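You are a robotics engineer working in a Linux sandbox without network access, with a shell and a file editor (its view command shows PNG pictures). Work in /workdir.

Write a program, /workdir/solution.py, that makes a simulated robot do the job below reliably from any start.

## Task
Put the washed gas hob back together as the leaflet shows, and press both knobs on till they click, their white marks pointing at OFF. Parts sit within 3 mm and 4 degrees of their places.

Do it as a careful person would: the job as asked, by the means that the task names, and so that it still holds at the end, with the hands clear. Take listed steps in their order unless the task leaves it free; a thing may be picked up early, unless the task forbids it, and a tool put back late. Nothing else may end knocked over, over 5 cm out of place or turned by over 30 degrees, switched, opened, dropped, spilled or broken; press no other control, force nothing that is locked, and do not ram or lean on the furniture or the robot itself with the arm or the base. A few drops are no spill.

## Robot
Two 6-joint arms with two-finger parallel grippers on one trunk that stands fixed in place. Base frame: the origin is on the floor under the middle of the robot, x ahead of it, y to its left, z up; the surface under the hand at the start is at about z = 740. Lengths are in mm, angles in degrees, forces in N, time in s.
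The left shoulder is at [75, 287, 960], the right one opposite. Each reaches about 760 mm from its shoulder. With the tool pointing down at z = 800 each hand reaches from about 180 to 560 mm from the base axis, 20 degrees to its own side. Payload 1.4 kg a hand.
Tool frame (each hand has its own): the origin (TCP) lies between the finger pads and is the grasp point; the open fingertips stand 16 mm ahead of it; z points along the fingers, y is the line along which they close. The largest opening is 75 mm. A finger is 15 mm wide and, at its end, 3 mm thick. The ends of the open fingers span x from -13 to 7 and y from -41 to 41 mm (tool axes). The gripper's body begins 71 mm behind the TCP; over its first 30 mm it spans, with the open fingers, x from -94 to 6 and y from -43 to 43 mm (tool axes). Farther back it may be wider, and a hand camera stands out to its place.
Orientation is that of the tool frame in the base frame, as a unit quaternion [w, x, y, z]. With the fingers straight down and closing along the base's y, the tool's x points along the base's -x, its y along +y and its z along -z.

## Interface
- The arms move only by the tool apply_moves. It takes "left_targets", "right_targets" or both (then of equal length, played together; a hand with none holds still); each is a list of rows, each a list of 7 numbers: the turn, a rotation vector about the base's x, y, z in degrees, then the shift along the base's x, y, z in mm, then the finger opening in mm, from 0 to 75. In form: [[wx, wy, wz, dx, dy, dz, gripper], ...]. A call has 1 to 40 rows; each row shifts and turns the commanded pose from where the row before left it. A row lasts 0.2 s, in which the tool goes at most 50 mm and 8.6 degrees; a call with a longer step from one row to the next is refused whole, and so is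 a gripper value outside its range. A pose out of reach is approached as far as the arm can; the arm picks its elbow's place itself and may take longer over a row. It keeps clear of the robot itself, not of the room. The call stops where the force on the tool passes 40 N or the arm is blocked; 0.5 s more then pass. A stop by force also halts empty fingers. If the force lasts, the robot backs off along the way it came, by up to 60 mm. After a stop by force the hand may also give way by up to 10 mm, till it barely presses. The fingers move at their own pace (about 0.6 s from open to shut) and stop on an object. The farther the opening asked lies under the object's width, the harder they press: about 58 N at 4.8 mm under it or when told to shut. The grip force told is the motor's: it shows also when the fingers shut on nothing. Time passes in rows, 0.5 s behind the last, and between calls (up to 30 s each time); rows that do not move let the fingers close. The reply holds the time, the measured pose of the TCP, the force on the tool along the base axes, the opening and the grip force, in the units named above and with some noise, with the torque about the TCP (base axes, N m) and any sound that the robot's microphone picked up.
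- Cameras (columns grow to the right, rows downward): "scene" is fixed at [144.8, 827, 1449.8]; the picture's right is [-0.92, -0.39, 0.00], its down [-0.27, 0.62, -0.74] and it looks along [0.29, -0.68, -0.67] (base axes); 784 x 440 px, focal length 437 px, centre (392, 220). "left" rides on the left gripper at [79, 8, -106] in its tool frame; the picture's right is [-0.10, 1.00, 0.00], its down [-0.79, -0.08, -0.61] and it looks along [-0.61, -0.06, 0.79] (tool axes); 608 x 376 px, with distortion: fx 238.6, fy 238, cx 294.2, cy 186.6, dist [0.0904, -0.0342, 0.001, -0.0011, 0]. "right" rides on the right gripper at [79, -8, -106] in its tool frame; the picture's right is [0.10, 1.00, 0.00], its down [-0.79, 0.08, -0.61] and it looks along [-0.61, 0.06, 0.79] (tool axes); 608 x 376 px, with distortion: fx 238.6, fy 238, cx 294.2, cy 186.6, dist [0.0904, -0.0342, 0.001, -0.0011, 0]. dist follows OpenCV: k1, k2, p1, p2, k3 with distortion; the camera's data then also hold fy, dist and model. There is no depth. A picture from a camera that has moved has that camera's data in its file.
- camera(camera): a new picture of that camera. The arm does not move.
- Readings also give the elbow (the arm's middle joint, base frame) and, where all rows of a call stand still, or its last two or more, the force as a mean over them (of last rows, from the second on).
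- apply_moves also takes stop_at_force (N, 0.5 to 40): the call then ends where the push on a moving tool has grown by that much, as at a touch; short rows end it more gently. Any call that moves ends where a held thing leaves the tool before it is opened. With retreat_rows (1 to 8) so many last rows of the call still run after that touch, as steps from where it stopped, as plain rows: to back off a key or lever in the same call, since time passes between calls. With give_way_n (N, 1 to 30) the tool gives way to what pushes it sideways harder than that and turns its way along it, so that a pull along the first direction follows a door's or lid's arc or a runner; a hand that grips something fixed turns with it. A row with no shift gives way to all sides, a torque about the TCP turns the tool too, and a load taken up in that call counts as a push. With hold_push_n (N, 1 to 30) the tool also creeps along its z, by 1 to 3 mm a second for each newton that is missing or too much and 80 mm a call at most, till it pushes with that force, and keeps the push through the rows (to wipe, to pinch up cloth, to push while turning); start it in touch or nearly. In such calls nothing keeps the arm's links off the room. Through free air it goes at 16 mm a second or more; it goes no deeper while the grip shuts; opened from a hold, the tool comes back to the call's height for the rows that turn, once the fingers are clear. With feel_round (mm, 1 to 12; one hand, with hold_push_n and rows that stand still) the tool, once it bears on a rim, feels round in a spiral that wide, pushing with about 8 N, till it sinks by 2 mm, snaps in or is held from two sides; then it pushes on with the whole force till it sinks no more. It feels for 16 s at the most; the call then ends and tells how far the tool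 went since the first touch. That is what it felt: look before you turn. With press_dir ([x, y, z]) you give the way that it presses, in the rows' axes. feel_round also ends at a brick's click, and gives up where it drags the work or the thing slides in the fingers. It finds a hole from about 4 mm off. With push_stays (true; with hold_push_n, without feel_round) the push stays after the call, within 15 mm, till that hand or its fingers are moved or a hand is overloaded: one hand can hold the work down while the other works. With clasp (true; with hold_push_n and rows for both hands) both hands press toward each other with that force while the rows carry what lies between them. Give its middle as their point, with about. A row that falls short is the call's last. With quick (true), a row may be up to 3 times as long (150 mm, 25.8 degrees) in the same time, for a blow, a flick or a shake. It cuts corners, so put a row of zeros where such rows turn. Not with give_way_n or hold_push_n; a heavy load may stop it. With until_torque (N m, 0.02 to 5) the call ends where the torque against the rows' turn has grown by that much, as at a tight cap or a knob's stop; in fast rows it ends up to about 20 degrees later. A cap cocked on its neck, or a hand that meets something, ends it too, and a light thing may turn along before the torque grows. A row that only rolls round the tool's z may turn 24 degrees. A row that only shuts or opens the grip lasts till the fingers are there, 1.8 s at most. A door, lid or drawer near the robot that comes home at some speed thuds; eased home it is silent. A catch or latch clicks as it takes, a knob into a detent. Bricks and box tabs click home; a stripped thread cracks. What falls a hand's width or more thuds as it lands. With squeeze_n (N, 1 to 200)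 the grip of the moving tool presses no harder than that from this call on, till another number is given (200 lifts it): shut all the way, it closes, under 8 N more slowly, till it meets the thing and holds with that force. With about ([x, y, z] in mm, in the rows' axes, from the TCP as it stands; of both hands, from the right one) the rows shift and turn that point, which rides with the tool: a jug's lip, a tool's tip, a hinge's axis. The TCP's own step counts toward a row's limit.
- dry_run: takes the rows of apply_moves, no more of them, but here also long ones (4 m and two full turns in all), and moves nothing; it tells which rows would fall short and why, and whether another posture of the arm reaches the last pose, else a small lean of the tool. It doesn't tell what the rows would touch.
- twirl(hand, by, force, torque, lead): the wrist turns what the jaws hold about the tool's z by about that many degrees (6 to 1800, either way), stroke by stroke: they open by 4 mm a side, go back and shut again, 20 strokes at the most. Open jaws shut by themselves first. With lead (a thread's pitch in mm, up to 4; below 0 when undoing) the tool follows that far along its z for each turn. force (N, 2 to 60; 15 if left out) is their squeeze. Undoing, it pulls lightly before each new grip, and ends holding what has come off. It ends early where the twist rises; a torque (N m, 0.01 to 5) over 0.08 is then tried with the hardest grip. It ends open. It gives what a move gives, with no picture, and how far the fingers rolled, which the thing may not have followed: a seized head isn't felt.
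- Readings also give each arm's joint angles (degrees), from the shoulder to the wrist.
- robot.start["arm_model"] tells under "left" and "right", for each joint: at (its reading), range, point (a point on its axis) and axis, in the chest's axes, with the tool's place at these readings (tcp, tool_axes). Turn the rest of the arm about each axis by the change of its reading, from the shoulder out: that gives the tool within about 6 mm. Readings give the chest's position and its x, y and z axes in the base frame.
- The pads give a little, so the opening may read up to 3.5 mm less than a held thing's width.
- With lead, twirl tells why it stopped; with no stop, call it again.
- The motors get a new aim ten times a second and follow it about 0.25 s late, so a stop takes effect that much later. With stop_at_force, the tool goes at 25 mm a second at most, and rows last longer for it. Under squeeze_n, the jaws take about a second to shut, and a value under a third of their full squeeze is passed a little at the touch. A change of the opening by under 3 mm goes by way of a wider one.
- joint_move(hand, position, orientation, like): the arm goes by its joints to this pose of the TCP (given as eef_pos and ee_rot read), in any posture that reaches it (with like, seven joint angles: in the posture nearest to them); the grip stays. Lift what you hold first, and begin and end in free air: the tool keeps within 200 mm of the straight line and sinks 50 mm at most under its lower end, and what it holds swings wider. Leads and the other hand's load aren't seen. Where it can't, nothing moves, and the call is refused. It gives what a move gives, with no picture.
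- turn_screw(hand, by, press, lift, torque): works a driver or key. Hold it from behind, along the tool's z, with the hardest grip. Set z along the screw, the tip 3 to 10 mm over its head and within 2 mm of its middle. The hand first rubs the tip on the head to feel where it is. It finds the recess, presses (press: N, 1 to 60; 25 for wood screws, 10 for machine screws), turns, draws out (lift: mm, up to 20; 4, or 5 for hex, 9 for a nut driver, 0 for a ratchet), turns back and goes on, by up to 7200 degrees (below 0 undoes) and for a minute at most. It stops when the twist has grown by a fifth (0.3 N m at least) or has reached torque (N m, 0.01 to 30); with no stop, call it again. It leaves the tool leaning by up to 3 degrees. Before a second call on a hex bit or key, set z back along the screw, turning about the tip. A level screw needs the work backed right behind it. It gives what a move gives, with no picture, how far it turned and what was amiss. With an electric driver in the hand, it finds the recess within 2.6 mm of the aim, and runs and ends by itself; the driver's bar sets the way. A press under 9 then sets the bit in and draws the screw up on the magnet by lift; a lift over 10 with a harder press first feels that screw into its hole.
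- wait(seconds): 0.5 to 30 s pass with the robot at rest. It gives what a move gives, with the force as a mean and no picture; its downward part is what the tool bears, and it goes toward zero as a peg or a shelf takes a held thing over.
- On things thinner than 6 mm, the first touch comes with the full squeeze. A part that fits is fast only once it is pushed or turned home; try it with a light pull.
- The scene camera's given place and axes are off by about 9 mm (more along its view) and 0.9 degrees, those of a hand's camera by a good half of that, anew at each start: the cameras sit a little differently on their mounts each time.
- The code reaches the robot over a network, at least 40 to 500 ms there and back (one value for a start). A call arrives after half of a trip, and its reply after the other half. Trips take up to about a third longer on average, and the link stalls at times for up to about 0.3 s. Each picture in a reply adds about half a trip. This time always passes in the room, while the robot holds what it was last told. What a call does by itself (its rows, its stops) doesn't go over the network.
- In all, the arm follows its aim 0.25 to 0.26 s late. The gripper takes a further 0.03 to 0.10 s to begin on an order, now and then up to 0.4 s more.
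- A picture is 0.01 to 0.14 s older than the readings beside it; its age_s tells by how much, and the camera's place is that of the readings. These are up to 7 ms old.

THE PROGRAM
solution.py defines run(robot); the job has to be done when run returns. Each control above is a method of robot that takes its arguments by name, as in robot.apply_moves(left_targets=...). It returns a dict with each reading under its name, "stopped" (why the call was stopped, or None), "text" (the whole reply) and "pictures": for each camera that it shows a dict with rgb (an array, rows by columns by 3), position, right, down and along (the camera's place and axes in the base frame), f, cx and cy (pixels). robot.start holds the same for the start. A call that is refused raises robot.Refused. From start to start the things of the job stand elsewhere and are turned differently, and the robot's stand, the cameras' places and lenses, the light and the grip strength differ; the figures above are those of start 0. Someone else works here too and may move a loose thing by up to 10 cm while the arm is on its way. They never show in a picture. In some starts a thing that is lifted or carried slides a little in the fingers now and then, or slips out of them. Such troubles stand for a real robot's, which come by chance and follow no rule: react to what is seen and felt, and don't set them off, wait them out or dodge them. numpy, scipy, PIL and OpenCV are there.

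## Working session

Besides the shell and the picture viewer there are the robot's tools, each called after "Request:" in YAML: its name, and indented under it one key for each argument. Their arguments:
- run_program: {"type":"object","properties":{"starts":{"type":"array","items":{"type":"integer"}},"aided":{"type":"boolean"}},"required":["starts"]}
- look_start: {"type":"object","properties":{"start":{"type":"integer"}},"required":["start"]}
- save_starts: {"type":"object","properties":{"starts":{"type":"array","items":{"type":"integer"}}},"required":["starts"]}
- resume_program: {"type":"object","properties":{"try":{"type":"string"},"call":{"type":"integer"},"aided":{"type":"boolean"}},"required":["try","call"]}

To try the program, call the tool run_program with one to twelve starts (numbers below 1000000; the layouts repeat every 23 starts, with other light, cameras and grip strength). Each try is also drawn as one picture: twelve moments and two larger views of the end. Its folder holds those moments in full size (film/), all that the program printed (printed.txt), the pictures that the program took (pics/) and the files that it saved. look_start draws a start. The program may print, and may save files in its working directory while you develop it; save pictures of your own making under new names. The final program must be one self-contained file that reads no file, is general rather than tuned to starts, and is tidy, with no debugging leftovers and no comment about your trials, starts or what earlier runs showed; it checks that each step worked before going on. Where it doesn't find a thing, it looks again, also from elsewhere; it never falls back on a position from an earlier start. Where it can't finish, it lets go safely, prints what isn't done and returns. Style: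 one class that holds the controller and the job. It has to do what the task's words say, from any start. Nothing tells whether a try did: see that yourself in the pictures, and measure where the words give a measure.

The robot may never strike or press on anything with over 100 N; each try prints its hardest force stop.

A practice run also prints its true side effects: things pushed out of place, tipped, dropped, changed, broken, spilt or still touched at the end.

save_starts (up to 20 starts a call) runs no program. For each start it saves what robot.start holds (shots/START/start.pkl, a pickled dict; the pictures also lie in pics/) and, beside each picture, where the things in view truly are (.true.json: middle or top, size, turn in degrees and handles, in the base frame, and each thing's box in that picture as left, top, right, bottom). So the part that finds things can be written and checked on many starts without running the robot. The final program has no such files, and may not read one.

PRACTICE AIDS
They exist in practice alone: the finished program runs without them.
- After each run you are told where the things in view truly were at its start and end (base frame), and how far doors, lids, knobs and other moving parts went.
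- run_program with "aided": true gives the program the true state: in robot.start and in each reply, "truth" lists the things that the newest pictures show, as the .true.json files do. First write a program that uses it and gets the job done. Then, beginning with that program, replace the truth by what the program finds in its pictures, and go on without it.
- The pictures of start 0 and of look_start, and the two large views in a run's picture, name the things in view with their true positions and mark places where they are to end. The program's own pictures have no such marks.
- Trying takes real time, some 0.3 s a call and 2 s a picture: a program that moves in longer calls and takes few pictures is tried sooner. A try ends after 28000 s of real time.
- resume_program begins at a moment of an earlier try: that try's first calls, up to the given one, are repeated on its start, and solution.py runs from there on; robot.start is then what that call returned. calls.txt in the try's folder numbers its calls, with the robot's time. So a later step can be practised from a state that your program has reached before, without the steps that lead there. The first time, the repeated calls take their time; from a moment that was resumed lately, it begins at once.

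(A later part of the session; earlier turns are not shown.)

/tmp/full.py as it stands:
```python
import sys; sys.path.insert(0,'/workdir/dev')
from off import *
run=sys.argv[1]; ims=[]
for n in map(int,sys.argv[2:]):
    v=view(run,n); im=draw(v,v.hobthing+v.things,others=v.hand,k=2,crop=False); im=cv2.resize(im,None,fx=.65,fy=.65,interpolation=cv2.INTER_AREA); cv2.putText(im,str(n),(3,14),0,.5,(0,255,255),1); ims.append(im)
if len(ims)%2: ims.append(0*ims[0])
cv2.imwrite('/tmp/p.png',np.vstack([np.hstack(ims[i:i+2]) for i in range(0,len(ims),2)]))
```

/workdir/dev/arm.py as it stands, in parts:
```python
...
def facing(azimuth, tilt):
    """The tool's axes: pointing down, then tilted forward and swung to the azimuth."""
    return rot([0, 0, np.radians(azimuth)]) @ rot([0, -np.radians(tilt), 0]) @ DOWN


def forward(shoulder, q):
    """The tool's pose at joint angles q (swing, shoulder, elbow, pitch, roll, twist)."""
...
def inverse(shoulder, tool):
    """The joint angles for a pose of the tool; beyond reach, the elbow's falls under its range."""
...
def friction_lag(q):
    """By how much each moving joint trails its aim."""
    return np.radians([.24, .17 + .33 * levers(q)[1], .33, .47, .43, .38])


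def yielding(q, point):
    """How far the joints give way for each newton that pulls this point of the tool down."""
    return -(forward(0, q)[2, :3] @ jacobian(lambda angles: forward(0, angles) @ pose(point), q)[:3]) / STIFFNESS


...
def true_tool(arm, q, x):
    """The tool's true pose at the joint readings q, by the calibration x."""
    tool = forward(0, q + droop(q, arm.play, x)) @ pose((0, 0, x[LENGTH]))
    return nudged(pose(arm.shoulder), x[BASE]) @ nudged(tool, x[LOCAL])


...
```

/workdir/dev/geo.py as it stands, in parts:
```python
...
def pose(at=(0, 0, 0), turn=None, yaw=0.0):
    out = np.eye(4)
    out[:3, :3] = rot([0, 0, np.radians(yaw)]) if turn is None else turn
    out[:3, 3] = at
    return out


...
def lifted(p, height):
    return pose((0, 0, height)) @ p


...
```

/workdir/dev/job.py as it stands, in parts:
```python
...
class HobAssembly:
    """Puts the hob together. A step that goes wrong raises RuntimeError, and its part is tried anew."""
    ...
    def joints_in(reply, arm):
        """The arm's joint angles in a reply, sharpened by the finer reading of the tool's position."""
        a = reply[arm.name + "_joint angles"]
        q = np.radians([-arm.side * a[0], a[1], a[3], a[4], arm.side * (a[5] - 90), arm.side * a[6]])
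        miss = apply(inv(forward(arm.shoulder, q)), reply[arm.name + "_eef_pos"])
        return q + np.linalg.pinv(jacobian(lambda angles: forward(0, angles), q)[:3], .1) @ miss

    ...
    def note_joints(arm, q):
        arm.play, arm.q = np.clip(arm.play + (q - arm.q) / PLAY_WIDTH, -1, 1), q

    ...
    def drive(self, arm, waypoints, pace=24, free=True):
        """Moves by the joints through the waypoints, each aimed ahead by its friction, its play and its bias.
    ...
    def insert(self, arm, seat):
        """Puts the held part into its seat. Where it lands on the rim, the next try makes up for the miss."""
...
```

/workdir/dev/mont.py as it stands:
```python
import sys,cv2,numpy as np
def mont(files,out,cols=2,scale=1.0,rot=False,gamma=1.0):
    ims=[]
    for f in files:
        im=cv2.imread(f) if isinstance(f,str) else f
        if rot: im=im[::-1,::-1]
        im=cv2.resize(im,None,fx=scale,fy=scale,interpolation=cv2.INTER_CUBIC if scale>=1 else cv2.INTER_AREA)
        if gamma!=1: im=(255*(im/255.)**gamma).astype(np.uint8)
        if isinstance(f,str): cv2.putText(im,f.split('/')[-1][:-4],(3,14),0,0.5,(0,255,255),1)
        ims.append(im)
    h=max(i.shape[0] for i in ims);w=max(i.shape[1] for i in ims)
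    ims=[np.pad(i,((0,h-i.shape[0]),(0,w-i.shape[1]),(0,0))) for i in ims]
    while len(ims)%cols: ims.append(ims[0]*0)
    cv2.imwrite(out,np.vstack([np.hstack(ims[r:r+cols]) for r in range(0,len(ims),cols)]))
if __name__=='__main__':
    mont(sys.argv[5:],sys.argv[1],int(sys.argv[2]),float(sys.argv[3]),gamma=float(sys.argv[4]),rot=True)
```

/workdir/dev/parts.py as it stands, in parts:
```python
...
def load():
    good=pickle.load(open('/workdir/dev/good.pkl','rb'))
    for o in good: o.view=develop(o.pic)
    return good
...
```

View /tmp/p.png

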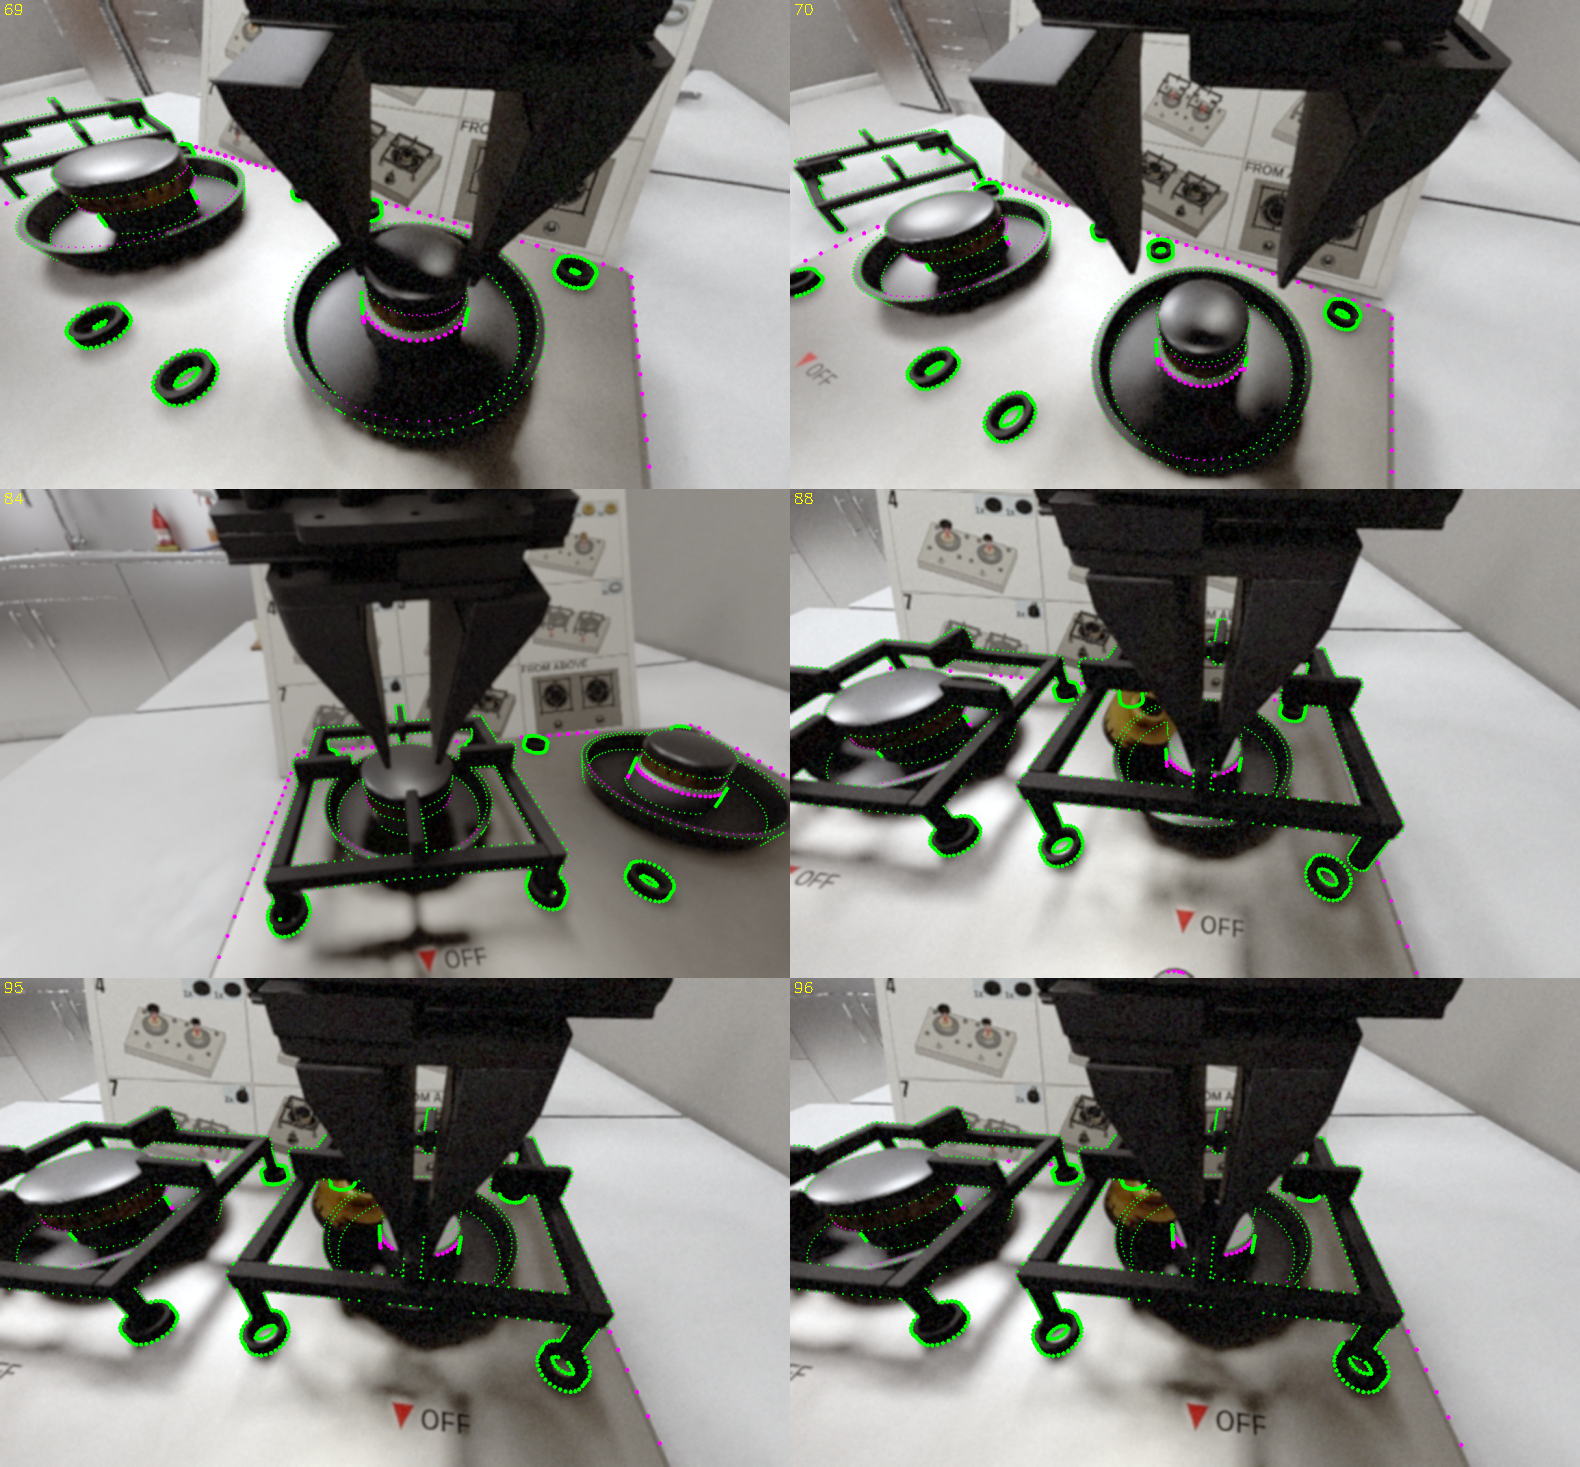

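```bash
cd /workdir; cat > /tmp/rp.py <<'E'
import sys; sys.path.insert(0,'/workdir/dev')
from off import *
run=sys.argv[1]; st=pickle.load(open(f'/workdir/runs/{run}/v/state{sys.argv[2]}.pkl','rb'))
arms={a['side']:SimpleNamespace(**a) for a in st['arms']}
for r in pickle.load(open(f'/workdir/runs/{run}/rec.pkl','rb')):
    if r['n'] in map(int,sys.argv[3:]):
        a=arms[r['side']]; print(r['n'],r['side'],r['load'])
        W=[r['q0'],*r['w']]
        for q0,q1 in zip(W,W[1:]):
            print('  ',*[true_tool(a,q0+(q1-q0)*s,a.calibration)[:3,3].round() for s in (0,.25,.5,.75,1)],np.degrees(q1).round())
E
python3 /tmp/rp.py 030_start26 212 213 214 222; python3 /tmp/full.py 030_start26 85 87; grep -n "" runs/030_start26/calls.txt | sed -n '220,224p' | cut -c1-200
```

```text
213 1 None
   [476. 103. 883.] [476. 103. 886.] [476. 103. 889.] [476. 103. 892.] [476. 103. 895.] [-25.  34.  79.  44.   6.  19.]
   [476. 103. 895.] [449. 216. 950.] [388. 306. 990.] [ 306.  363. 1013.] [ 220.  384. 1020.] [ 28. -23. 113.  73.  -1.  -8.]
   [ 220.  384. 1020.] [ 220.  384. 1020.] [ 220.  384. 1020.] [ 220.  384. 1020.] [ 220.  384. 1020.] [ 28. -23. 113.  73.  -1.  -8.]
214 -1 None
   [ 221. -349. 1022.] [ 221. -349. 1022.] [ 221. -349. 1022.] [ 221. -349. 1022.] [ 221. -349. 1022.] [-16. -25. 114.  73.   0.  -3.]
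   [ 221. -349. 1022.] [ 275. -353. 1038.] [ 333. -353. 1040.] [ 391. -347. 1029.] [ 446. -336. 1004.] [ -6.  27.  64.  76.  -4. -24.]
   [ 446. -336. 1004.] [ 456. -337.  961.] [ 459. -337.  918.] [ 455. -337.  876.] [ 446. -336.  836.] [ -6.  32.  97.  39.  -4. -24.]
222 -1 pan support
   [ 437. -337.  805.] [ 437. -337.  814.] [ 437. -337.  823.] [ 437. -337.  832.] [ 437. -337.  841.] [ -6.  31.  97.  41.  -4. -24.]
   [ 437. -337.  841.] [ 459. -280.  849.] [ 471. -217.  857.] [ 471. -152.  864.] [458. -85. 871.] [ 28.  43.  68.  56.  -5. -32.]
   [458. -85. 871.] [458. -85. 871.] [458. -85. 871.] [458. -85. 871.] [458. -85. 871.] [ 28.  43.  68.  56.  -5. -32.]
220:220 474.1 s apply_moves
221:221 474.2 s camera
222:222 480.7 s apply_moves
223:223 480.8 s camera
224:224 482.7 s apply_moves
```

View /tmp/p.png

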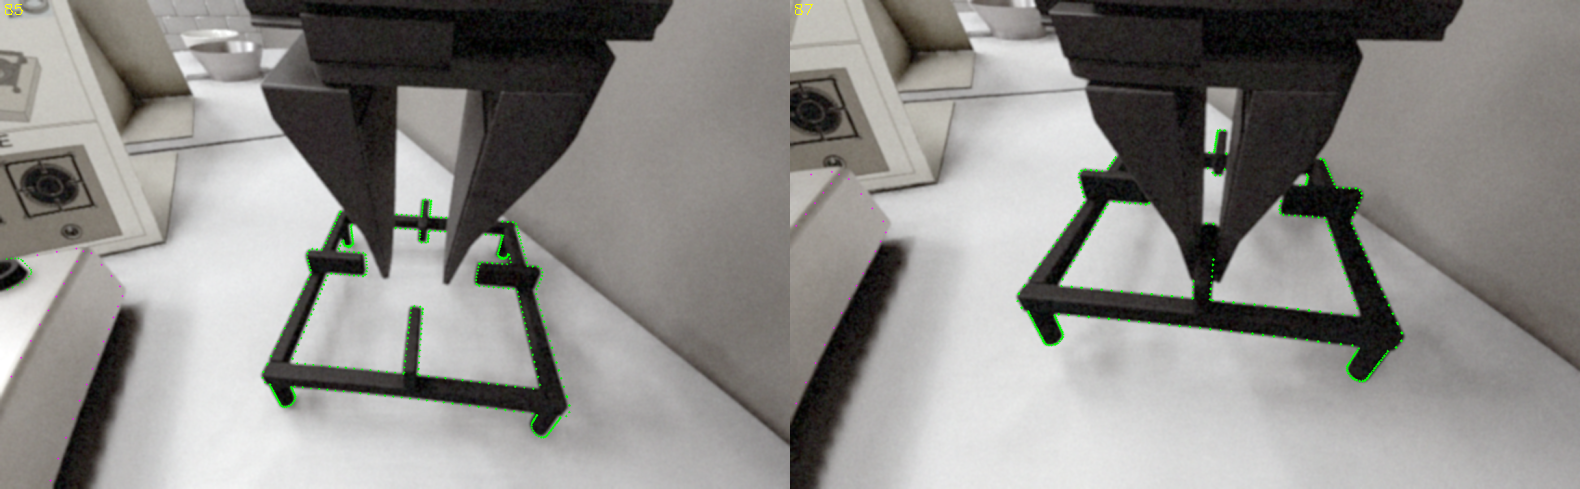

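```bash
cd /workdir; n=$(grep "INSTALL knob bezel 1" runs/030_start40/log.txt | cut -d' ' -f1); W=140 dev/lg 030_start40 $n $((n+32)) "trim|drive|fingers|RECOVER"; W=140 dev/lg 030_start26 397 421 "trim|drive|fingers|RECOVER"
```

```text
313 look 128 right hob 0.95 257 innov [0.5 -0.2 0.4 | 0 0.1 -0.0]
313 examine knob bezel q 0.94 share 0.94 n 102 [-0.6 0.3 0.3 | 0 -0.1 0.0]
313 examine knob bezel q 0.94 share 0.94 n 101 [-0.7 0.5 0.2 | 0.3 -0.1 0.0]
313 SEATED knob bezel True [-0.6 0.3 0.3 | 0 -0.1 0.0]
313 INSTALL knob bezel 1 real 1081 cpu 338
313 PLAN knob bezel right grip (0, 0, 0) tilt -5 az 70 -> 126 cost 6.0 final [321.1 -1.2 791.] 2.2s
314 cross right [204.3 90. 793.9] err [3.2 0.6 2.6]
315 look 129 right hob 0.95 70 innov [-0.5 -0.5 -0.4 | 0.1 0 0.0]
315 examine knob bezel q 0.00 share 0.75 n 96 [-0.7 -1.0 0.7 | 0.1 -0.1 -0.0]
315 examine knob bezel q 0.00 share 0.75 n 96 [-0.9 0.4 0.8 | 0.1 -0.1 0.0]
315 TROUBLE the knob bezel is not where it was
317 SEARCH knob bezel [204.3 90.1 740.]
318 cross right [220. -329.9 1020.] err [1.8 -1.1 1.1]
319 cross left [190.1 124.9 915.6] err [4.2 -3. 2.6]
320 look 130 left hob 0.88 335 innov [0.2 0.2 -0.2 | 0.1 0 -0.2]
320 found knob bezel [204.3 88.4 740.2] yaw -0 q 0.74
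320 collect 0.9s missing []
320 PLAN knob bezel right grip (0, 0, 0) tilt 50 az 110 -> 56 cost 9.2 final [321.1 -1.2 791.] 2.3s
321 cross left [220. 430.1 1020.] err [2.4 2. 2.]
323 cross right [207.1 80.6 792.3] err [1. -0.3 0.3]
324 look 131 right hob 0.94 119 innov [0.2 0.2 0.7 | -0.1 0.1 0.1]
324 examine knob bezel q 0.00 share 0.79 n 96 [-0.1 0.6 0 | 0.1 -0.2 -0.0]
324 examine knob bezel q 0.00 share 0.79 n 96 [-0.7 0 -0.1 | 0.1 -0.2 0.0]
324 TROUBLE the knob bezel is not where it was
326 SEARCH knob bezel [204.3 88.4 740.2]
327 cross right [220. -329.9 1020.] err [0.3 -0.4 0.]
328 cross left [190.2 123.2 915.7] err [4. -2.8 1.3]
329 look 132 left hob 0.89 315 innov [-0.1 0.4 -0.2 | -0.1 0 -0.0]
329 found knob bezel [204. 88.4 740.2] yaw -0 q 0.77
329 collect 0.8s missing []
329 PLAN knob bezel right grip (0, 0, 0) tilt -5 az 70 -> 126 cost 11.6 final [321.1 -1.2 791.] 2.2s
330 cross left [220. 430.1 1020.] err [1.7 2.3 0.5]
331 REPLY ["right hand out of reach, approached as far as the arm can: row 36 (row 36: the arm would meet the robot's body; short by 8.0 mm 
331 TROUBLE the right arm was stopped: right hand out of reach, approached as far as the arm can
333 PLAN knob bezel right grip (0, 0, 0) tilt 45 az 100 -> 46 cost 11.2 final [321.1 -1.2 791.] 2.2s
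334 cross right [205.3 80.7 793.1] err [2.1 1.9 -0.8]
335 look 133 right hob 0.96 118 innov [0 0 0.1 | 0 0 -0.0]
335 examine knob bezel q 0.00 share 0.83 n 102 [0.3 0.6 0.2 | 0 -0.1 -0.0]
335 examine knob bezel q 0.00 share 0.84 n 103 [-0.7 -0.3 0.2 | 0 -0.1 0.0]
335 TROUBLE the knob bezel is not where it was
337 SEARCH knob bezel [204. 88.4 740.2]
338 cross right [220. -329.9 1020.] err [-1.2 -2.8 -3.9]
339 cross left [189.9 123.2 915.8] err [4.3 -2.6 1.5]
340 look 134 left hob 0.89 317 innov [0.1 0.1 0.1 | 0 0 -0.0]
340 found knob bezel [204.1 88.5 740.1] yaw -0 q 0.72
340 collect 0.8s missing []
340 PLAN knob bezel right grip (0, 0, 0) tilt 27 az 170 -> 36 cost 11.4 final [321.1 -1.2 791.] 2.3s
341 cross left [220. 430.1 1020.] err [1.8 3.2 0.6]
343 cross right [209.5 87.6 794.5] err [6.5 -2.5 0.7]
344 look 135 right hob 0.00 0 innov [0 -0.1 -0.3 | 0 0 0.1]
344 examine knob bezel q 0.00 share 0.90 n 114 [0.7 -0.9 0.5 | 0.1 0 -0.0]
344 examine knob bezel q 0.00 share 0.91 n 115 [0 0 0.5 | 0.1 0 0.0]
344 TROUBLE the knob bezel is not where it was
397 look 165 right hob 0.84 248 innov [-0.5 0 0.2 | 0 0 0.1]
397 examine pan support q 0.72 share 0.87 n 231 [0.5 -1.0 1.4 | 0.6 -0.9 -0.2]
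397 examine pan support q 0.72 share 0.88 n 236 [0.6 -1.1 1.7 | 0.5 -1.1 -0.2]
397 SEATED pan support True [0.5 -1.0 1.4 | 0.6 -0.9 -0.2]
397 INSTALL knob bezel 0 real 894 cpu 117
397 PLAN knob bezel left grip (0, 0, 0) tilt 11 az -50 -> -6 cost 0.6 final [403.4 109.1 791.] 0.4s
398 cross right [220. -350. 1020.] err [1.3 -0.1 1.3]
399 cross left [279.8 16.2 794.] err [5.2 -1.6 3.2]
400 look 166 left hob 0.91 154 innov [-0.2 0.9 -0.4 | -0.1 0 0.0]
400 examine knob bezel q 0.74 share 0.74 n 95 [0.1 -2.1 0.8 | 0 0 0.0]
403 look 167 left hob 0.86 42 innov [-0.1 0.3 -0.4 | -0.1 -0.1 -0.1]
403 examine knob bezel q 0.70 share 0.70 n 89 [-0.7 -0.1 0.3 | 0.1 0 -0.0]
405 look 168 left hob 0.85 38 innov [0 0.1 -0.1 | 0 0 -0.0]
405 examine knob bezel q 0.00 share 0.64 n 82 [-0.1 0.2 0 | 0.1 0 -0.0]
405 examine knob bezel q 0.00 share 0.64 n 82 [-0.7 -0.4 0 | 0.1 0 -0.0]
405 TROUBLE the knob bezel is not where it was
407 SEARCH knob bezel [281.1 11.7 740.7]
408 cross left [245. 60.6 909.5] err [1.6 -2.2 -0.]
409 look 169 left hob 0.87 387 innov [-0.1 0 0.5 | 0 0 0.1]
409 found knob bezel [281.5 11.5 740.1] yaw -0 q 0.69
409 collect 1.3s missing []
409 PLAN knob bezel left grip (0, 0, 0) tilt 11 az -90 -> -6 cost 0.9 final [403.4 109.1 791.] 0.5s
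410 cross left [281.5 14.4 794.4] err [2.1 1.3 2.1]
411 look 170 left hob 0.73 46 innov [-0.2 0 0 | 0.1 0 0.0]
411 examine knob bezel q 0.00 share 0.81 n 104 [-0.4 0.1 0.4 | 0 0 0.0]
411 examine knob bezel q 0.00 share 0.81 n 104 [0.6 1.0 0.4 | 0 0 0.0]
411 TROUBLE the knob bezel is not where it was
413 SEARCH knob bezel [281.5 11.5 740.1]
414 cross left [245.4 60.4 908.9] err [1.5 -1.2 1.1]
415 look 171 left hob 0.86 379 innov [0.3 -0.3 0.2 | 0 0 0.0]
415 found knob bezel [281.9 11.5 740.1] yaw 0 q 0.71
415 collect 1.0s missing []
415 PLAN knob bezel right grip (0, 0, 0) tilt 27 az 60 -> 24 cost 1.3 final [403.4 109.1 791.] 0.4s
416 cross left [220. 384.1 1020.] err [1. 0.4 0.8]
417 cross right [279.2 6.8 794.4] err [3.4 0.2 4.6]
418 look 172 right hob 0.85 193 innov [-1.1 -0.5 -1.0 | 0.1 0 -0.0]
418 examine knob bezel q 0.86 share 0.86 n 109 [-1.4 1.2 0.4 | 0.2 -0.2 -0.0]
421 look 173 right hob 0.86 78 innov [-0.2 0.2 -0.1 | 0 0 -0.0]
421 examine knob bezel q 0.00 share 0.85 n 105 [0.1 0.1 -0.1 | 0.1 0 0.0]
421 examine knob bezel q 0.00 share 0.85 n 105 [-0.8 -0.8 -0.1 | 0.1 0 -0.0]
421 TROUBLE the knob bezel is not where it was
```

```bash
cd /workdir; grep -E "PLAN|TROUBLE|SEATED.*False|SEARCH|REPLY" runs/030_start24/log.txt | grep -v "joints allow" | cut -c1-250 | sed -n 8,40p; grep -h "REPLY" runs/0[23]*/log.txt | grep "out of reach" | cut -c1-330 | tail -8
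```

```text
180 402 PLAN pan support left grip (-47, 0, 0) tilt 34 az 4 -> -0 cost 1.7 final [633.3  53.1 791. ] 0.1s
233 492 PLAN pan support right grip (-47, 0, 0) tilt 60 az -42 -> -0 cost 10.0 final [ 632.6 -132.9  791. ] 0.2s
274 573   REPLY ["right hand out of reach, approached as far as the arm can: row 1 (row 1: the arm can't take that pose from this posture; short by 0.0 mm and 3.0 degrees)"]
274 573 TROUBLE the right arm was stopped: right hand out of reach, approached as far as the arm can
285 590   REPLY ['right hand out of reach, approached as far as the arm can: row 6 (row 6: the arm is stretched; short by 8.0 mm and 0.0 degrees)']
287 594 PLAN pan support right grip (-47, 0, 0) tilt 34 az 0 -> -0 cost 1.1 final [ 632.6 -132.9  791. ] 0.1s
327 661 PLAN knob bezel left grip (0, 0, 0) tilt 27 az 0 -> -30 cost 1.3 final [511.3  53.5 791. ] 0.4s
352 709 PLAN knob bezel right grip (0, 0, 0) tilt 27 az 10 -> 20 cost 0.6 final [ 510.6 -132.5  791. ] 0.3s
441 850 PLAN hob knob left grip (0, 0, 0) tilt 3 az -133 -> 40 cost 7.1 RELAY [485.3 333.2 740. ] 2.1s
461 901 PLAN hob knob left grip (0, 0, 0) tilt 20 az -10 -> -0 cost 1.2 final [511.3  53.5 800. ] 0.3s
483 941   REPLY ['heard: snap']
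487 946 PLAN hob knob right grip (0, 0, 0) tilt 20 az 72 -> -40 cost 2.6 final [ 510.6 -132.5  800. ] 0.3s
527 1025   REPLY ['heard: snap']
528 1026   REPLY ['heard: pop']
274 573   REPLY ["right hand out of reach, approached as far as the arm can: row 1 (row 1: the arm can't take that pose from this posture; short by 0.0 mm and 3.0 degrees)"]
285 590   REPLY ['right hand out of reach, approached as far as the arm can: row 6 (row 6: the arm is stretched; short by 8.0 mm and 0.0 degrees)']
331 790   REPLY ["right hand out of reach, approached as far as the arm can: row 36 (row 36: the arm would meet the robot's body; short by 8.0 mm and 0.0 degrees)"]
357 898   REPLY ["right hand out of reach, approached as far as the arm can: row 36 (row 36: the arm would meet the robot's body; short by 10.0 mm and 0.0 degrees)"]
```

```bash
cd /workdir; W=135 dev/lg 030_start24 515 535 "trim"; grep -l pop runs/0*/log.txt; W=135 dev/lg 030_start24 233 287 "trim|look|load q" | head -60
```

```text
515 drive [-2.4 3.3 7.6] err [2.7 -2.9 -7.5] bias [0.1 -1.2 1.5 -0.2 -0.4 -0.2]
516 look 203 right hob 0.88 194 innov [-0.2 0 0.1 | 0 0 -0.0]
516 load q 0.65 0.00 [-0.2 0 0.1 | 0.3 0 -0.2] off [2.0 4.8 13.3 | 0.4 0.8 -0.2]
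517 drive [-2.8 3. 7.6] err [3.2 -0.1 -3.6] bias [0.1 -1.2 1.5 -0.3 -0.4 -0.2]
518 look 204 right hob 0.95 211 innov [-0.1 0.2 0 | 0 0 0.1]
518 load q 0.66 0.00 [-0.3 0 0.1 | 0.2 0.2 -0.1] off [-1.1 5.3 17.4 | 0.6 1.1 -0.1]
519 drive [-3.3 -0. 3.5] err [3. -1.3 -4.] bias [0.2 -1.2 1.5 -0.4 -0.4 -0.2]
520 look 205 right hob 0.89 200 innov [0 0 0.1 | 0 0 -0.0]
520 load q 0.66 0.00 [-0.2 -0.1 0.1 | 0.1 0 -0.1] off [0.3 4.9 16.8 | 0.3 0.6 -0.1]
521 drive [-3. 1.3 4.1] err [2.2 -0.5 -7.5] bias [0.2 -1.2 1.5 -0.3 -0.4 -0.2]
522 look 206 right hob 0.91 198 innov [0.2 -0.2 0.1 | 0 0 -0.0]
522 load q 0.69 0.00 [-0.1 0 0.1 | 0.3 -0.1 -0.2] off [-0.4 4.0 13.3 | 0.5 0.7 -0.2]
523 drive [-2. 0.5 7.6] err [1.1 -0.9 -7.2] bias [0.3 -1.2 1.5 -0.2 -0.4 -0.2]
524 press [-0.4 -1.8 -15.8] err [-1.9 2.1 1.6] bias [0.3 -1.2 1.5 -0.2 -0.4 -0.2] F [1.3 0.9 7.3]
525 look 207 right hob 0.95 205 innov [-0.8 0.1 -0.5 | -0.1 0 0.1]
525 load q 0.66 0.00 [0 0 -0.1 | 0.1 -0.1 0.2] off [0.2 0.8 0.1 | -1.2 0.5 0.1]
527 REPLY ['heard: snap']
527 PRESSED True [0.27, -0.35, 12.6]
528 REPLY ['heard: pop']
529 fingers 47 47.3 moved [0.8 0.6 -0.7]
530 drive [0.1 0.3 50.1] err [-1.9 -0. -12.7] bias [0.3 -1.2 1.5 -0.4 -0.4 -0.2]
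531 look 208 right hob 0.91 199 innov [0.2 -0.8 0.8 | 0.1 0.1 -0.1]
531 examine hob knob q 0.84 share 0.84 n 104 [-0.3 0.3 0 | 0 -0.2 0.0]
531 examine hob knob q 0.91 share 0.91 n 116 [-0.1 0.7 -0.3 | 0.4 -0.2 0.1]
531 examine hob knob q 0.88 share 0.88 n 112 [-1.6 -2.6 2.3 | -1.3 -0.6 -1.0]
531 examine hob knob q 0.87 share 0.87 n 111 [-1.6 -2.6 2.3 | -1.2 -0.6 -1.0]
531 SEATED hob knob True [-0.3 0.3 0 | 0 -0.2 0.0]
531 RECOVER left None 46.9
532 cross left [220. 360.1 1020.] err [0.4 -0.3 -1.5]
532 RECOVER right None 47.3
533 fingers 61.3 61.4 moved [1.5 0.6 3.3]
534 drive [-7.8 -2.8 39.7] err [-2.2 0.1 -13.6] bias [0.3 -1.2 1.2 -0.2 -0.4 -0.2]
535 cross right [220. -380. 1020.] err [0.7 2.9 -14.2]
535 END real 1100s cpu 131
535 left [-0.07, -0.23, -0.37, 4.56, 0.97, 1.38, 0.0, 0.34, 0.25, 0.11, -0.62, 0.0, -0.16, 0.04, 0.03, 0.01, 0.01, 0.02] [1.6 0.7 -5.9]
535 right [-0.05, -0.01, -0.33, -1.4, -0.26, 1.04, 0.0, 0.21, 0.28, 0.31, -0.54, 0.0, -0.13, 0.03, 0.03, 0.0, -0.01, -0.01] [-24. 2.8 -
runs/019_start3/log.txt
runs/020_start17/log.txt
runs/030_start24/log.txt
runs/030_start31/log.txt
233 examine pan support q 0.85 share 0.85 n 260 [-0.1 0.4 -0.4 | 0 0 -0.0]
233 examine pan support q 0.84 share 0.84 n 259 [-0.1 0.4 -0.4 | 0 0 -0.0]
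233 SEATED pan support True [-0.1 0.4 -0.4 | 0 0 -0.0]
233 INSTALL pan support 1 real 592 cpu 81
233 PLAN pan support right grip (-47, 0, 0) tilt 60 az -42 -> -0 cost 10 final [632.6 -132.9 791.] 0.2s
234 cross left [220. 360.1 1020.] err [2.4 1.7 -1.1]
235 cross right [695.4 -348.6 831.5] err [-0.4 -1.4 -0.3]
236 examine pan support q 0.90 share 0.90 n 374 [-0.5 0.3 -1.3 | 0 0.1 -0.0]
237 drive [0.3 -0.7 -19.5] err [1.1 4.1 -0.2] bias [0. -0.3 0.1 -0.4 0. -0.]
238 drive [-0.7 0.2 -27.6] err [1.3 -0.8 4.8] bias [0. -0.1 0.1 -0.4 0. -0.]
239 examine pan support q 0.85 share 0.85 n 244 [-0.3 0.4 0.6 | 0 -0.1 0.0]
240 drive [-1.2 1.6 -4.] err [0.1 -2.3 -2.2] bias [0. -0.2 0.1 -0.1 0. -0.]
241 examine pan support q 0.87 share 0.87 n 265 [0.6 -0.6 0.4 | 0.1 0 -0.1]
242 drive [-0.3 -0.8 2.5] err [0.9 0.6 4.8] bias [0. 0.1 0.1 0. 0. -0.]
243 examine pan support q 0.80 share 0.80 n 281 [-0.1 -0.1 -0.6 | 0 0.1 0.0]
244 drive [-1.2 -0.1 -5.3] err [-2.1 0. -2.6] bias [0. 0.1 0.1 -0.1 0. -0.]
245 examine pan support q 0.88 share 0.88 n 272 [-0.4 0.5 0.4 | 0 -0.1 -0.0]
246 drive [2.5 1.5 3.] err [0.5 -2.4 2.6] bias [0. 0.3 0.1 0.2 0. -0.]
247 examine pan support q 0.87 share 0.87 n 256 [0.3 -0.4 -0.2 | 0 0 -0.0]
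248 drive [-0.8 0.3 -2.7] err [-2.8 -1.8 -7.1] bias [-0. -0. 0.1 -0.1 0. -0.]
249 fingers 0 6.8 moved [0.8 0.7 0.2]
250 drive [-0.1 -0. 24.9] err [-5.8 0.4 -16.6] bias [-0. -0.6 0.1 -0.5 0. -0.]
251 PUT pan support True
253 cross right [575.5 -132.8 861.4] err [-9.4 -2. -10.2]
255 drive [10.7 4.5 -6.8] err [-4.5 -2.2 -6.6] bias [-0. -0.6 -0. -1.8 0. -0.]
257 drive [4.8 1.5 6.5] err [-5. -1.4 -6.3] bias [-0. -0.6 -0.1 -1.8 0. -0.]
259 drive [5. 0.9 6.2] err [-4.2 -0.5 -6.8] bias [-0. -0.7 -0.2 -1.8 0. -0.]
261 drive [4.2 0.3 7.1] err [-4.4 -0.4 -4.7] bias [-0. -0.7 -0.2 -1.8 0. -0.]
263 drive [4.6 -0.3 4.4] err [-4.6 0.4 -4.9] bias [-0. -0.7 -0.3 -1.8 0. -0.]
265 drive [4.5 0.5 5.1] err [-4.2 -0.3 -5.4] bias [-0. -0.8 -0.3 -1.8 0. -0.]
267 drive [4.2 0.3 5.4] err [-4.8 -0.6 -5.6] bias [-0. -0.8 -0.2 -1.8 0. -0.]
269 drive [4.5 1.3 5.4] err [-4.1 -0.8 -4.7] bias [-0. -0.8 -0.2 -1.8 0. -0.]
270 press [-0.7 0.4 -13.4] err [2. -0.2 6.1] bias [-0. -0.8 -0.2 -1.8 0. -0.] F [0.7 1. -2.7]
271 press [-0.1 0.1 -7.3] err [1. -0.1 4.8] bias [-0. -0.8 -0.2 -1.8 0. -0.] F [-1.2 0.4 -1.2]
274 REPLY ["right hand out of reach, approached as far as the arm can: row 1 (row 1: the arm can't take that pose from this posture; sh
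274 TROUBLE the right arm was stopped: right hand out of reach, approached as far as the arm can
274 RECOVER left None 19.8
274 RECOVER right None 19.8
275 fingers 33.8 33.8 moved [0. 0. 0.]
277 RECOVER left None 19.8
277 RECOVER right None 33.8
278 fingers 47.8 47.9 moved [-0.6 -0.7 -1.1]
280 RECOVER left None 19.8
280 RECOVER right None 47.9
281 fingers 61.9 61.8 moved [-1.1 -0.4 -0.5]
283 RECOVER left None 19.8
283 RECOVER right None 61.8
284 fingers 75 74.9 moved [-0.2 -0.2 0.4]
285 REPLY ['right hand out of reach, approached as far as the arm can: row 6 (row 6: the arm is stretched; short by 8.0 mm and 0 degree
285 RECOVER left None 19.8
285 RECOVER right None 74.9
286 fingers 75 74.9 moved [1.7 0.7 -5.4]
287 drive [-49.2 -16.5 40.] err [4.2 2.7 6.9] bias [-0. -0.6 -0.8 -0.4 0. -0.]
287 PLAN pan support right grip (-47, 0, 0) tilt 34 az 0 -> -0 cost 1.1 final [632.6 -132.9 791.] 0.1s
```

```bash
cd /workdir; for r in 030_start31 020_start17 019_start3; do n=$(grep pop runs/$r/log.txt | head -1| cut -d' ' -f1); echo $r; W=135 dev/lg $r $((n-7)) $((n+6)) "trim|look|examine"; done; grep -h PRESSED runs/0[23]*/log.txt | cut -d' ' -f4- | tr '\n' ' '
```

```text
030_start31
330 load q 0.72 0.00 [0.2 -0.2 0.2 | -0.1 0.2 -0.3] off [2.1 4.1 22.8 | 0.8 -0.5 0.1]
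331 drive [-1.9 0.3 -0.3] err [-0.2 0.5 -0.3] bias [0. -0.1 0.7 -0.4 -0. 0.1]
332 load q 0.67 0.00 [0.2 -0.2 0.2 | -0.1 0.2 -0.3] off [1.3 1.8 22.0 | 0.4 -0.4 0.1]
333 press [-2.8 0.6 -23.8] err [2.4 -0. 2.1] bias [0. -0.1 0.7 -0.4 -0. 0.1] F [2.9 -1. 4.2]
334 load q 0.69 0.00 [0.2 0 0.2 | -0.2 0.1 -0.5] off [0.2 1.5 0.5 | -0.4 -0.1 0.1]
336 REPLY ['heard: snap']
336 PRESSED True [-1.25, 0.07, 9.42]
337 REPLY ['heard: pop']
338 fingers 47 47.2 moved [0.1 -0. 0.5]
339 drive [-0.4 -0.5 49.8] err [-1.8 2.2 -4.8] bias [0. -0.2 0.4 -0.3 -0. 0.1]
340 SEATED hob knob True [-0.3 0 -0.1 | 0 0.2 -0.5]
340 INSTALL hob knob 1 real 826 cpu 98
340 PLAN hob knob right grip (0, 0, 0) tilt 20 az -45 -> 60 cost 1.7 final [530.8 -108.6 800.] 0.3s
341 cross left [220. 372. 1020.] err [0.9 -0.4 -0.4]
342 cross right [523.2 -303.1 814.2] err [3. 0.1 1.4]
020_start17
346 load q 0.79 0.00 [0.1 0 0.1 | -0.1 -0.4 0.3] off [-3.1 1.8 22.0 | 0.5 1.7 -0.2]
347 drive [0.8 -0.7 -0.] err [0.3 -0.3 -0.2] bias [-0.2 -0.2 0.3 -0.1 0. -0.2]
348 load q 0.77 0.00 [0.1 0 0.1 | -0.1 -0.4 0.3] off [-2.0 2.8 21.7 | 0.8 1.3 0.1]
349 press [-2.2 -2.4 -23.3] err [-0.3 1.4 2.3] bias [-0.2 -0.2 0.3 -0.1 0. -0.2] F [-0.1 0.6 0.8]
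350 load q 0.73 0.00 [0.1 0.1 0.1 | 0 -0.4 0.4] off [-0.8 -0.3 0.6 | -0.6 0.8 0.0]
352 REPLY ['heard: snap']
352 PRESSED True [-0.2, 0.62, 7.39]
353 REPLY ['heard: pop']
354 fingers 47 47.2 moved [-0.1 0. -0.]
355 drive [-0.2 0.4 49.7] err [-0.8 -1.9 -3.] bias [0. -0.2 -0. -0.1 0. 0.]
356 SEATED hob knob True [0.2 -0.1 -0.1 | -0.3 0 -0.2]
356 RECOVER left None 46.8
357 cross left [220. 430.4 1020.] err [1. -0.6 -0.5]
357 RECOVER right None 47.2
358 fingers 61.2 61.2 moved [0.3 0.1 0.6]
359 drive [0. -0. 40.] err [-0.4 -1.3 -2.1] bias [0. -0.3 -0.1 -0.2 0. 0.]
019_start3
480 load q 0.65 0.74 [4.4 -2.6 2.1 | -0.4 -4.9 -0.8] off [5.0 -3.0 1.3 | -0.5 -5.4 -0.4]
482 load q 0.59 0.70 [1.2 -0.3 1.1 | 1.2 -3.5 -0.8] off [4.9 -3.6 1.1 | 0.6 -5.3 -1.3]
484 load q 0.65 0.75 [0.8 -0.2 0.8 | 0.4 -2.6 -0.1] off [6.0 -5.0 0.7 | -0.4 -4.9 -1.7]
486 load q 0.71 0.79 [0.7 0.1 0.4 | 0.9 -1.7 0.3] off [6.7 -4.5 0 | -0.1 -4.5 -1.9]
487 REPLY ['heard: pop']
488 load q 0.70 0.74 [0 0.1 0.1 | -0.1 -0.1 -0.1] off [5.8 -3.1 -0.1 | -0.5 -2.0 -0.6]
490 load q 0.68 0.76 [2.3 -0.8 0.5 | -1.5 -3.7 0.9] off [8.2 -4.2 -0.7 | -2.0 -5.4 0.6]
492 fingers 47 47.2 moved [-0.3 0.1 1.2]
493 drive [-1. -1.5 49.5] err [-1.3 3.2 -3.5] bias [0. -0.1 -0.4 0.2 0. 0.]
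False [0.28, -0.19, 20.48] True [0.06, -0.76, 12.22] True [-0.2, 0.62, 7.39] True [-0.69, 0.92, 11.03] True [1.03, 1.0, 10.33] True [0.68, 0.15, 11.46] True [1.4, 0.74, 11.6] True [-2.12, 0.67, 10.28] True [4.08, 2.18, 11.4] True [0.34, -0.23, 11.45] True [0.19, -0.76, 11.04] True [-1.03, 1.02, 10.58] True [-2.77, -0.86, 11.3] True [3.31, -1.25, 8.95] True [-2.79, -1.98, 10.87] True [-1.42, -0.62, 11.35] True [1.34, 0.72, 9.87] True [-2.72, -1.71, 11.19] True [-1.63, 0.66, 11.49] True [4.11, -2.05, 12.81] True [-0.66, -0.01, 14.39] True [1.54, -0.81, 11.76] True [1.92, 1.35, 9.58] True [1.35, 0.95, 12.8] True [1.43, 0.63, 9.51] True [1.81, -0.49, 12.5] True [0.46, 1.21, 9.35] True [0.02, 0.23, 11.57] True [2.08, 0.51, 12.73] True [1.2, -0.42, 12.09] True [0.21, 0.7, 11.73] True [-1.11, 0.8, 13.1] True [1.13, 0.09, 11.07] True [0.65, 0.06, 11.54] True [0.02, 1.18, 10.81] True [1.04, -0.22, 12.8] True [-1.37, -0.25, 10.95] True [0.5, -1.22, 11.85] True [2.11, 1.16, 10.79] True [-0.11, -0.03, 10.98] True [0.89, 1.01, 11.8] True [-1.24, 0.92, 12.48] True [-0.23, -0.03, 13.43] True [0.92, -1.34, 8.2] True [1.36, -0.13, 10.75] True [0.87, -0.62, 11.01] True [-0.66, -0.65, 12.03] True [2.05, -0.16, 12.27] True [-1.22, -1.22, 14.7] True [1.32, -0.63, 8.59] True [0.27, -0.35, 12.6] True [-0.42, 0.02, 14.0] True [-0.4, -0.81, 10.47] True [4.93, -1.58, 12.81] True [-2.93, -2.32, 10.86] True [-1.03, -0.41, 12.18] True [1.48, 1.03, 12.03] True [-1.25, 0.07, 9.42] True [1.8, 0.14, 7.92] True [2.72, 1.79, 8.37] True [0.62, 0.39, 12.2] True [-1.29, 0.15, 11.41] True [1.04, 0.78, 9.37] True [-1.94, 0.22, 11.16] True [2.79, 0.88, 11.95] True [3.1, 1.87, 10.5] True [-0.75, -0.38, 10.89] 
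```

```bash
cd /workdir; cat > /tmp/w.py <<'E'
import sys; sys.path.insert(0,'/workdir/dev')
from off import *
from collections import defaultdict
D=defaultdict(list)
for f in sorted(glob.glob('/workdir/runs/02[6-9]*/rec.pkl')+glob.glob('/workdir/runs/030*/rec.pkl')):
    if '030_start24' in f or 'start40' in f or 'start63' in f: continue
    for r in pickle.load(open(f,'rb')):
        if r['free']:
            W=[r['q0'],*r['w']]
            if len(W)>2 and np.abs(W[-1]-W[-2]).max()<1e-3: W=W[:-1]
            st=W[-1]-W[-2]; big=np.abs(st)>np.radians(.8)
            res=r['aim']-r['q']-np.sign(st)*friction_lag(r['q'])
            y=-yielding(r['q'],r['at'] if r['load'] else np.zeros(3))
            D[r['load']].append((res,y,big,r['side'],f))
for k,v in D.items():
    out=[]
    for j in (1,2,3):
        a=np.array([(r[j],y[j]) for r,y,b,s,f in v if b[j]]); A=np.c_[a[:,1],np.ones(len(a))]
        c=np.linalg.lstsq(A,a[:,0],rcond=None)[0]; c0=a[:,0]@a[:,1]/(a[:,1]@a[:,1])
        out.append('J%d n%d w %.2f (%.2f, %+.2f deg) sd %.2f'%(j,len(a),c0,c[0],np.degrees(c[1]),np.degrees(np.std(a[:,0]-A@c))))
    print(k,*out,sep=' | ')
E
python3 /tmp/w.py
cat > solution.py <<'E'
import sys; sys.path.insert(0,'/workdir/dev')
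from job import *
np.set_printoptions(precision=2,suppress=True,linewidth=200)
def run(robot):
    s=HobAssembly(robot); arm=s.arms[1]
    A=pose((330,-300,950),facing(0,20)); B=pose((400,-250,900),facing(10,30))
    def test(tag):
        o=[]
        for P in (A,B,A,B):
            q=inverse(arm.shoulder,P); b=arm.bias; s.drive(arm,[q],free=False); o.append((forward(arm.shoulder,arm.q)-P)[:3,3])
        print(tag,np.mean(o,0))
    test('start')
    try: s.drive(arm,[inverse(arm.shoulder,pose((520,-300,900),facing(0,30)))],free=False); r=robot.apply_moves(right_targets=[[0,0,0,40,0,0,75]]*6); print([l for l in r['text'].split('\n') if 'reach' in l])
    except RuntimeError as e: print(e)
    s.note_joints(arm,s.joints_in(r,arm)); arm.command=forward(0,arm.q)
    test('after short')
    for k in range(2):
        P=lifted(forward(arm.shoulder,arm.q),10*k); x,y,z,w=Rotation.from_matrix(P[:3,:3]).as_quat()
        r=robot.joint_move(hand='right',position=P[:3,3].tolist(),orientation=[w,x,y,z]); s.note_joints(arm,s.joints_in(r,arm))
        print(r['stopped'],r['t'],(forward(arm.shoulder,arm.q)-P)[:3,3],[l[:200] for l in r['text'].split('\n') if not l.startswith(('t:','left_','right_','chest'))])
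        arm.command=pose(-arm.shoulder)@P
        test('after joint_move')
        robot.apply_moves(right_targets=[[0,2,0,5,8,-9,75]]); test('spoilt')
E
```

```text
None | J1 n2527 w 0.51 (2.08, +0.47 deg) sd 0.33 | J2 n2178 w -0.23 (-1.88, -0.33 deg) sd 0.31 | J3 n2534 w 0.34 (0.17, -0.09 deg) sd 0.40
drip ring | J1 n85 w 2.15 (2.25, +0.03 deg) sd 0.24 | J2 n166 w -0.95 (-4.14, -0.72 deg) sd 0.38 | J3 n234 w 1.43 (1.05, -0.22 deg) sd 0.31
large burner crown | J1 n61 w 1.95 (2.13, +0.07 deg) sd 0.22 | J2 n72 w -0.54 (-3.44, -0.72 deg) sd 0.43 | J3 n120 w 1.81 (1.64, -0.12 deg) sd 0.38
small burner crown | J1 n74 w 1.38 (1.60, +0.08 deg) sd 0.23 | J2 n107 w -0.73 (-2.50, -0.44 deg) sd 0.43 | J3 n145 w 1.31 (1.20, -0.09 deg) sd 0.35
large burner cap | J1 n37 w 2.01 (1.71, -0.09 deg) sd 0.16 | J2 n72 w -0.50 (-3.91, -0.79 deg) sd 0.38 | J3 n110 w 1.90 (1.79, -0.08 deg) sd 0.32
small burner cap | J1 n36 w 1.58 (0.86, -0.22 deg) sd 0.15 | J2 n81 w -1.36 (-6.61, -1.22 deg) sd 0.43 | J3 n118 w 1.42 (1.11, -0.21 deg) sd 0.35
pan support | J1 n155 w 4.90 (3.75, -0.44 deg) sd 0.27 | J2 n357 w 2.57 (-2.01, -1.22 deg) sd 0.45 | J3 n544 w 4.90 (4.62, -0.23 deg) sd 0.51
knob bezel | J1 n136 w 0.76 (-0.12, -0.26 deg) sd 0.19 | J2 n151 w -1.02 (-5.12, -0.78 deg) sd 0.34 | J3 n229 w 0.69 (0.25, -0.17 deg) sd 0.27
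hob knob | J1 n86 w 1.04 (1.92, +0.25 deg) sd 0.24 | J2 n163 w -1.13 (-4.35, -0.60 deg) sd 0.35 | J3 n249 w 0.69 (0.30, -0.17 deg) sd 0.29
```

Request:
run_program:
  starts: [24]
  aided: true

```text
start 24: the program ran to its end; ended at 61 s after 30 calls; force stops 0; side effects: none; picture: runs/031_start24/film.png
truly, at the start (base frame, mm): gas hob middle [615.0, -40.0, 776.0], turned -90.0 degrees; drip ring middle [502.0, 332.0, 748.0], turned 124.0 degrees; large burner crown middle [454.0, -301.0, 749.0], turned -87.0 degrees; large burner cap middle [415.0, 124.0, 748.0], turned -103.0 degrees; pan support middle [682.0, 289.0, 765.0], turned -86.0 degrees; knob bezel middle [452.0, 44.0, 744.0], turned -98.0 degrees; drip ring middle [532.0, -424.0, 748.0], turned -154.0 degrees; small burner crown middle [471.0, 207.0, 749.0], turned -41.0 degrees; small burner cap middle [405.0, -175.0, 748.0], turned -85.0 degrees; pan support middle [755.0, -386.0, 765.0], turned 138.0 degrees; knob bezel middle [443.0, -111.0, 744.0], turned -106.0 degrees; hob knob middle [441.0, -29.0, 755.0], turned 88.0 degrees; hob knob middle [556.0, -313.0, 755.0], turned 22.0 degrees
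truly, at the end (base frame, mm): gas hob middle [615.0, -40.0, 776.0], turned -90.0 degrees; drip ring middle [502.0, 332.0, 748.0], turned 124.0 degrees; large burner crown middle [454.0, -301.0, 749.0], turned -87.0 degrees; large burner cap middle [415.0, 124.0, 748.0], turned -103.0 degrees; pan support middle [682.0, 289.0, 765.0], turned -86.0 degrees; knob bezel middle [452.0, 44.0, 744.0], turned -98.0 degrees; drip ring middle [532.0, -424.0, 748.0], turned -154.0 degrees; small burner crown middle [471.0, 207.0, 749.0], turned -41.0 degrees; small burner cap middle [405.0, -175.0, 748.0], turned -85.0 degrees; pan support middle [755.0, -386.0, 765.0], turned 138.0 degrees; knob bezel middle [443.0, -111.0, 744.0], turned -106.0 degrees; hob knob middle [441.0, -29.0, 755.0], turned 88.0 degrees; hob knob middle [556.0, -313.0, 755.0], turned 22.0 degrees
start [0.07 0.18 0.6 ]
["right hand out of reach, approached as far as the arm can: row 4 (row 4: the arm can't take that pose from this posture; short by 31.0 mm and 0.0 degrees)"]
after short [ 5.15 -1.18  9.2 ]
None 24.7 [ 0.1 -0.7  0.2] []
after joint_move [-0.4   0.02  0.5 ]
spoilt [ 4.9   8.05 -8.53]
None 43.3 [-3.5 -1.2 -8. ] []
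after joint_move [-0.13  0.22  0.17]
spoilt [ 4.9   6.85 -8.7 ]
```

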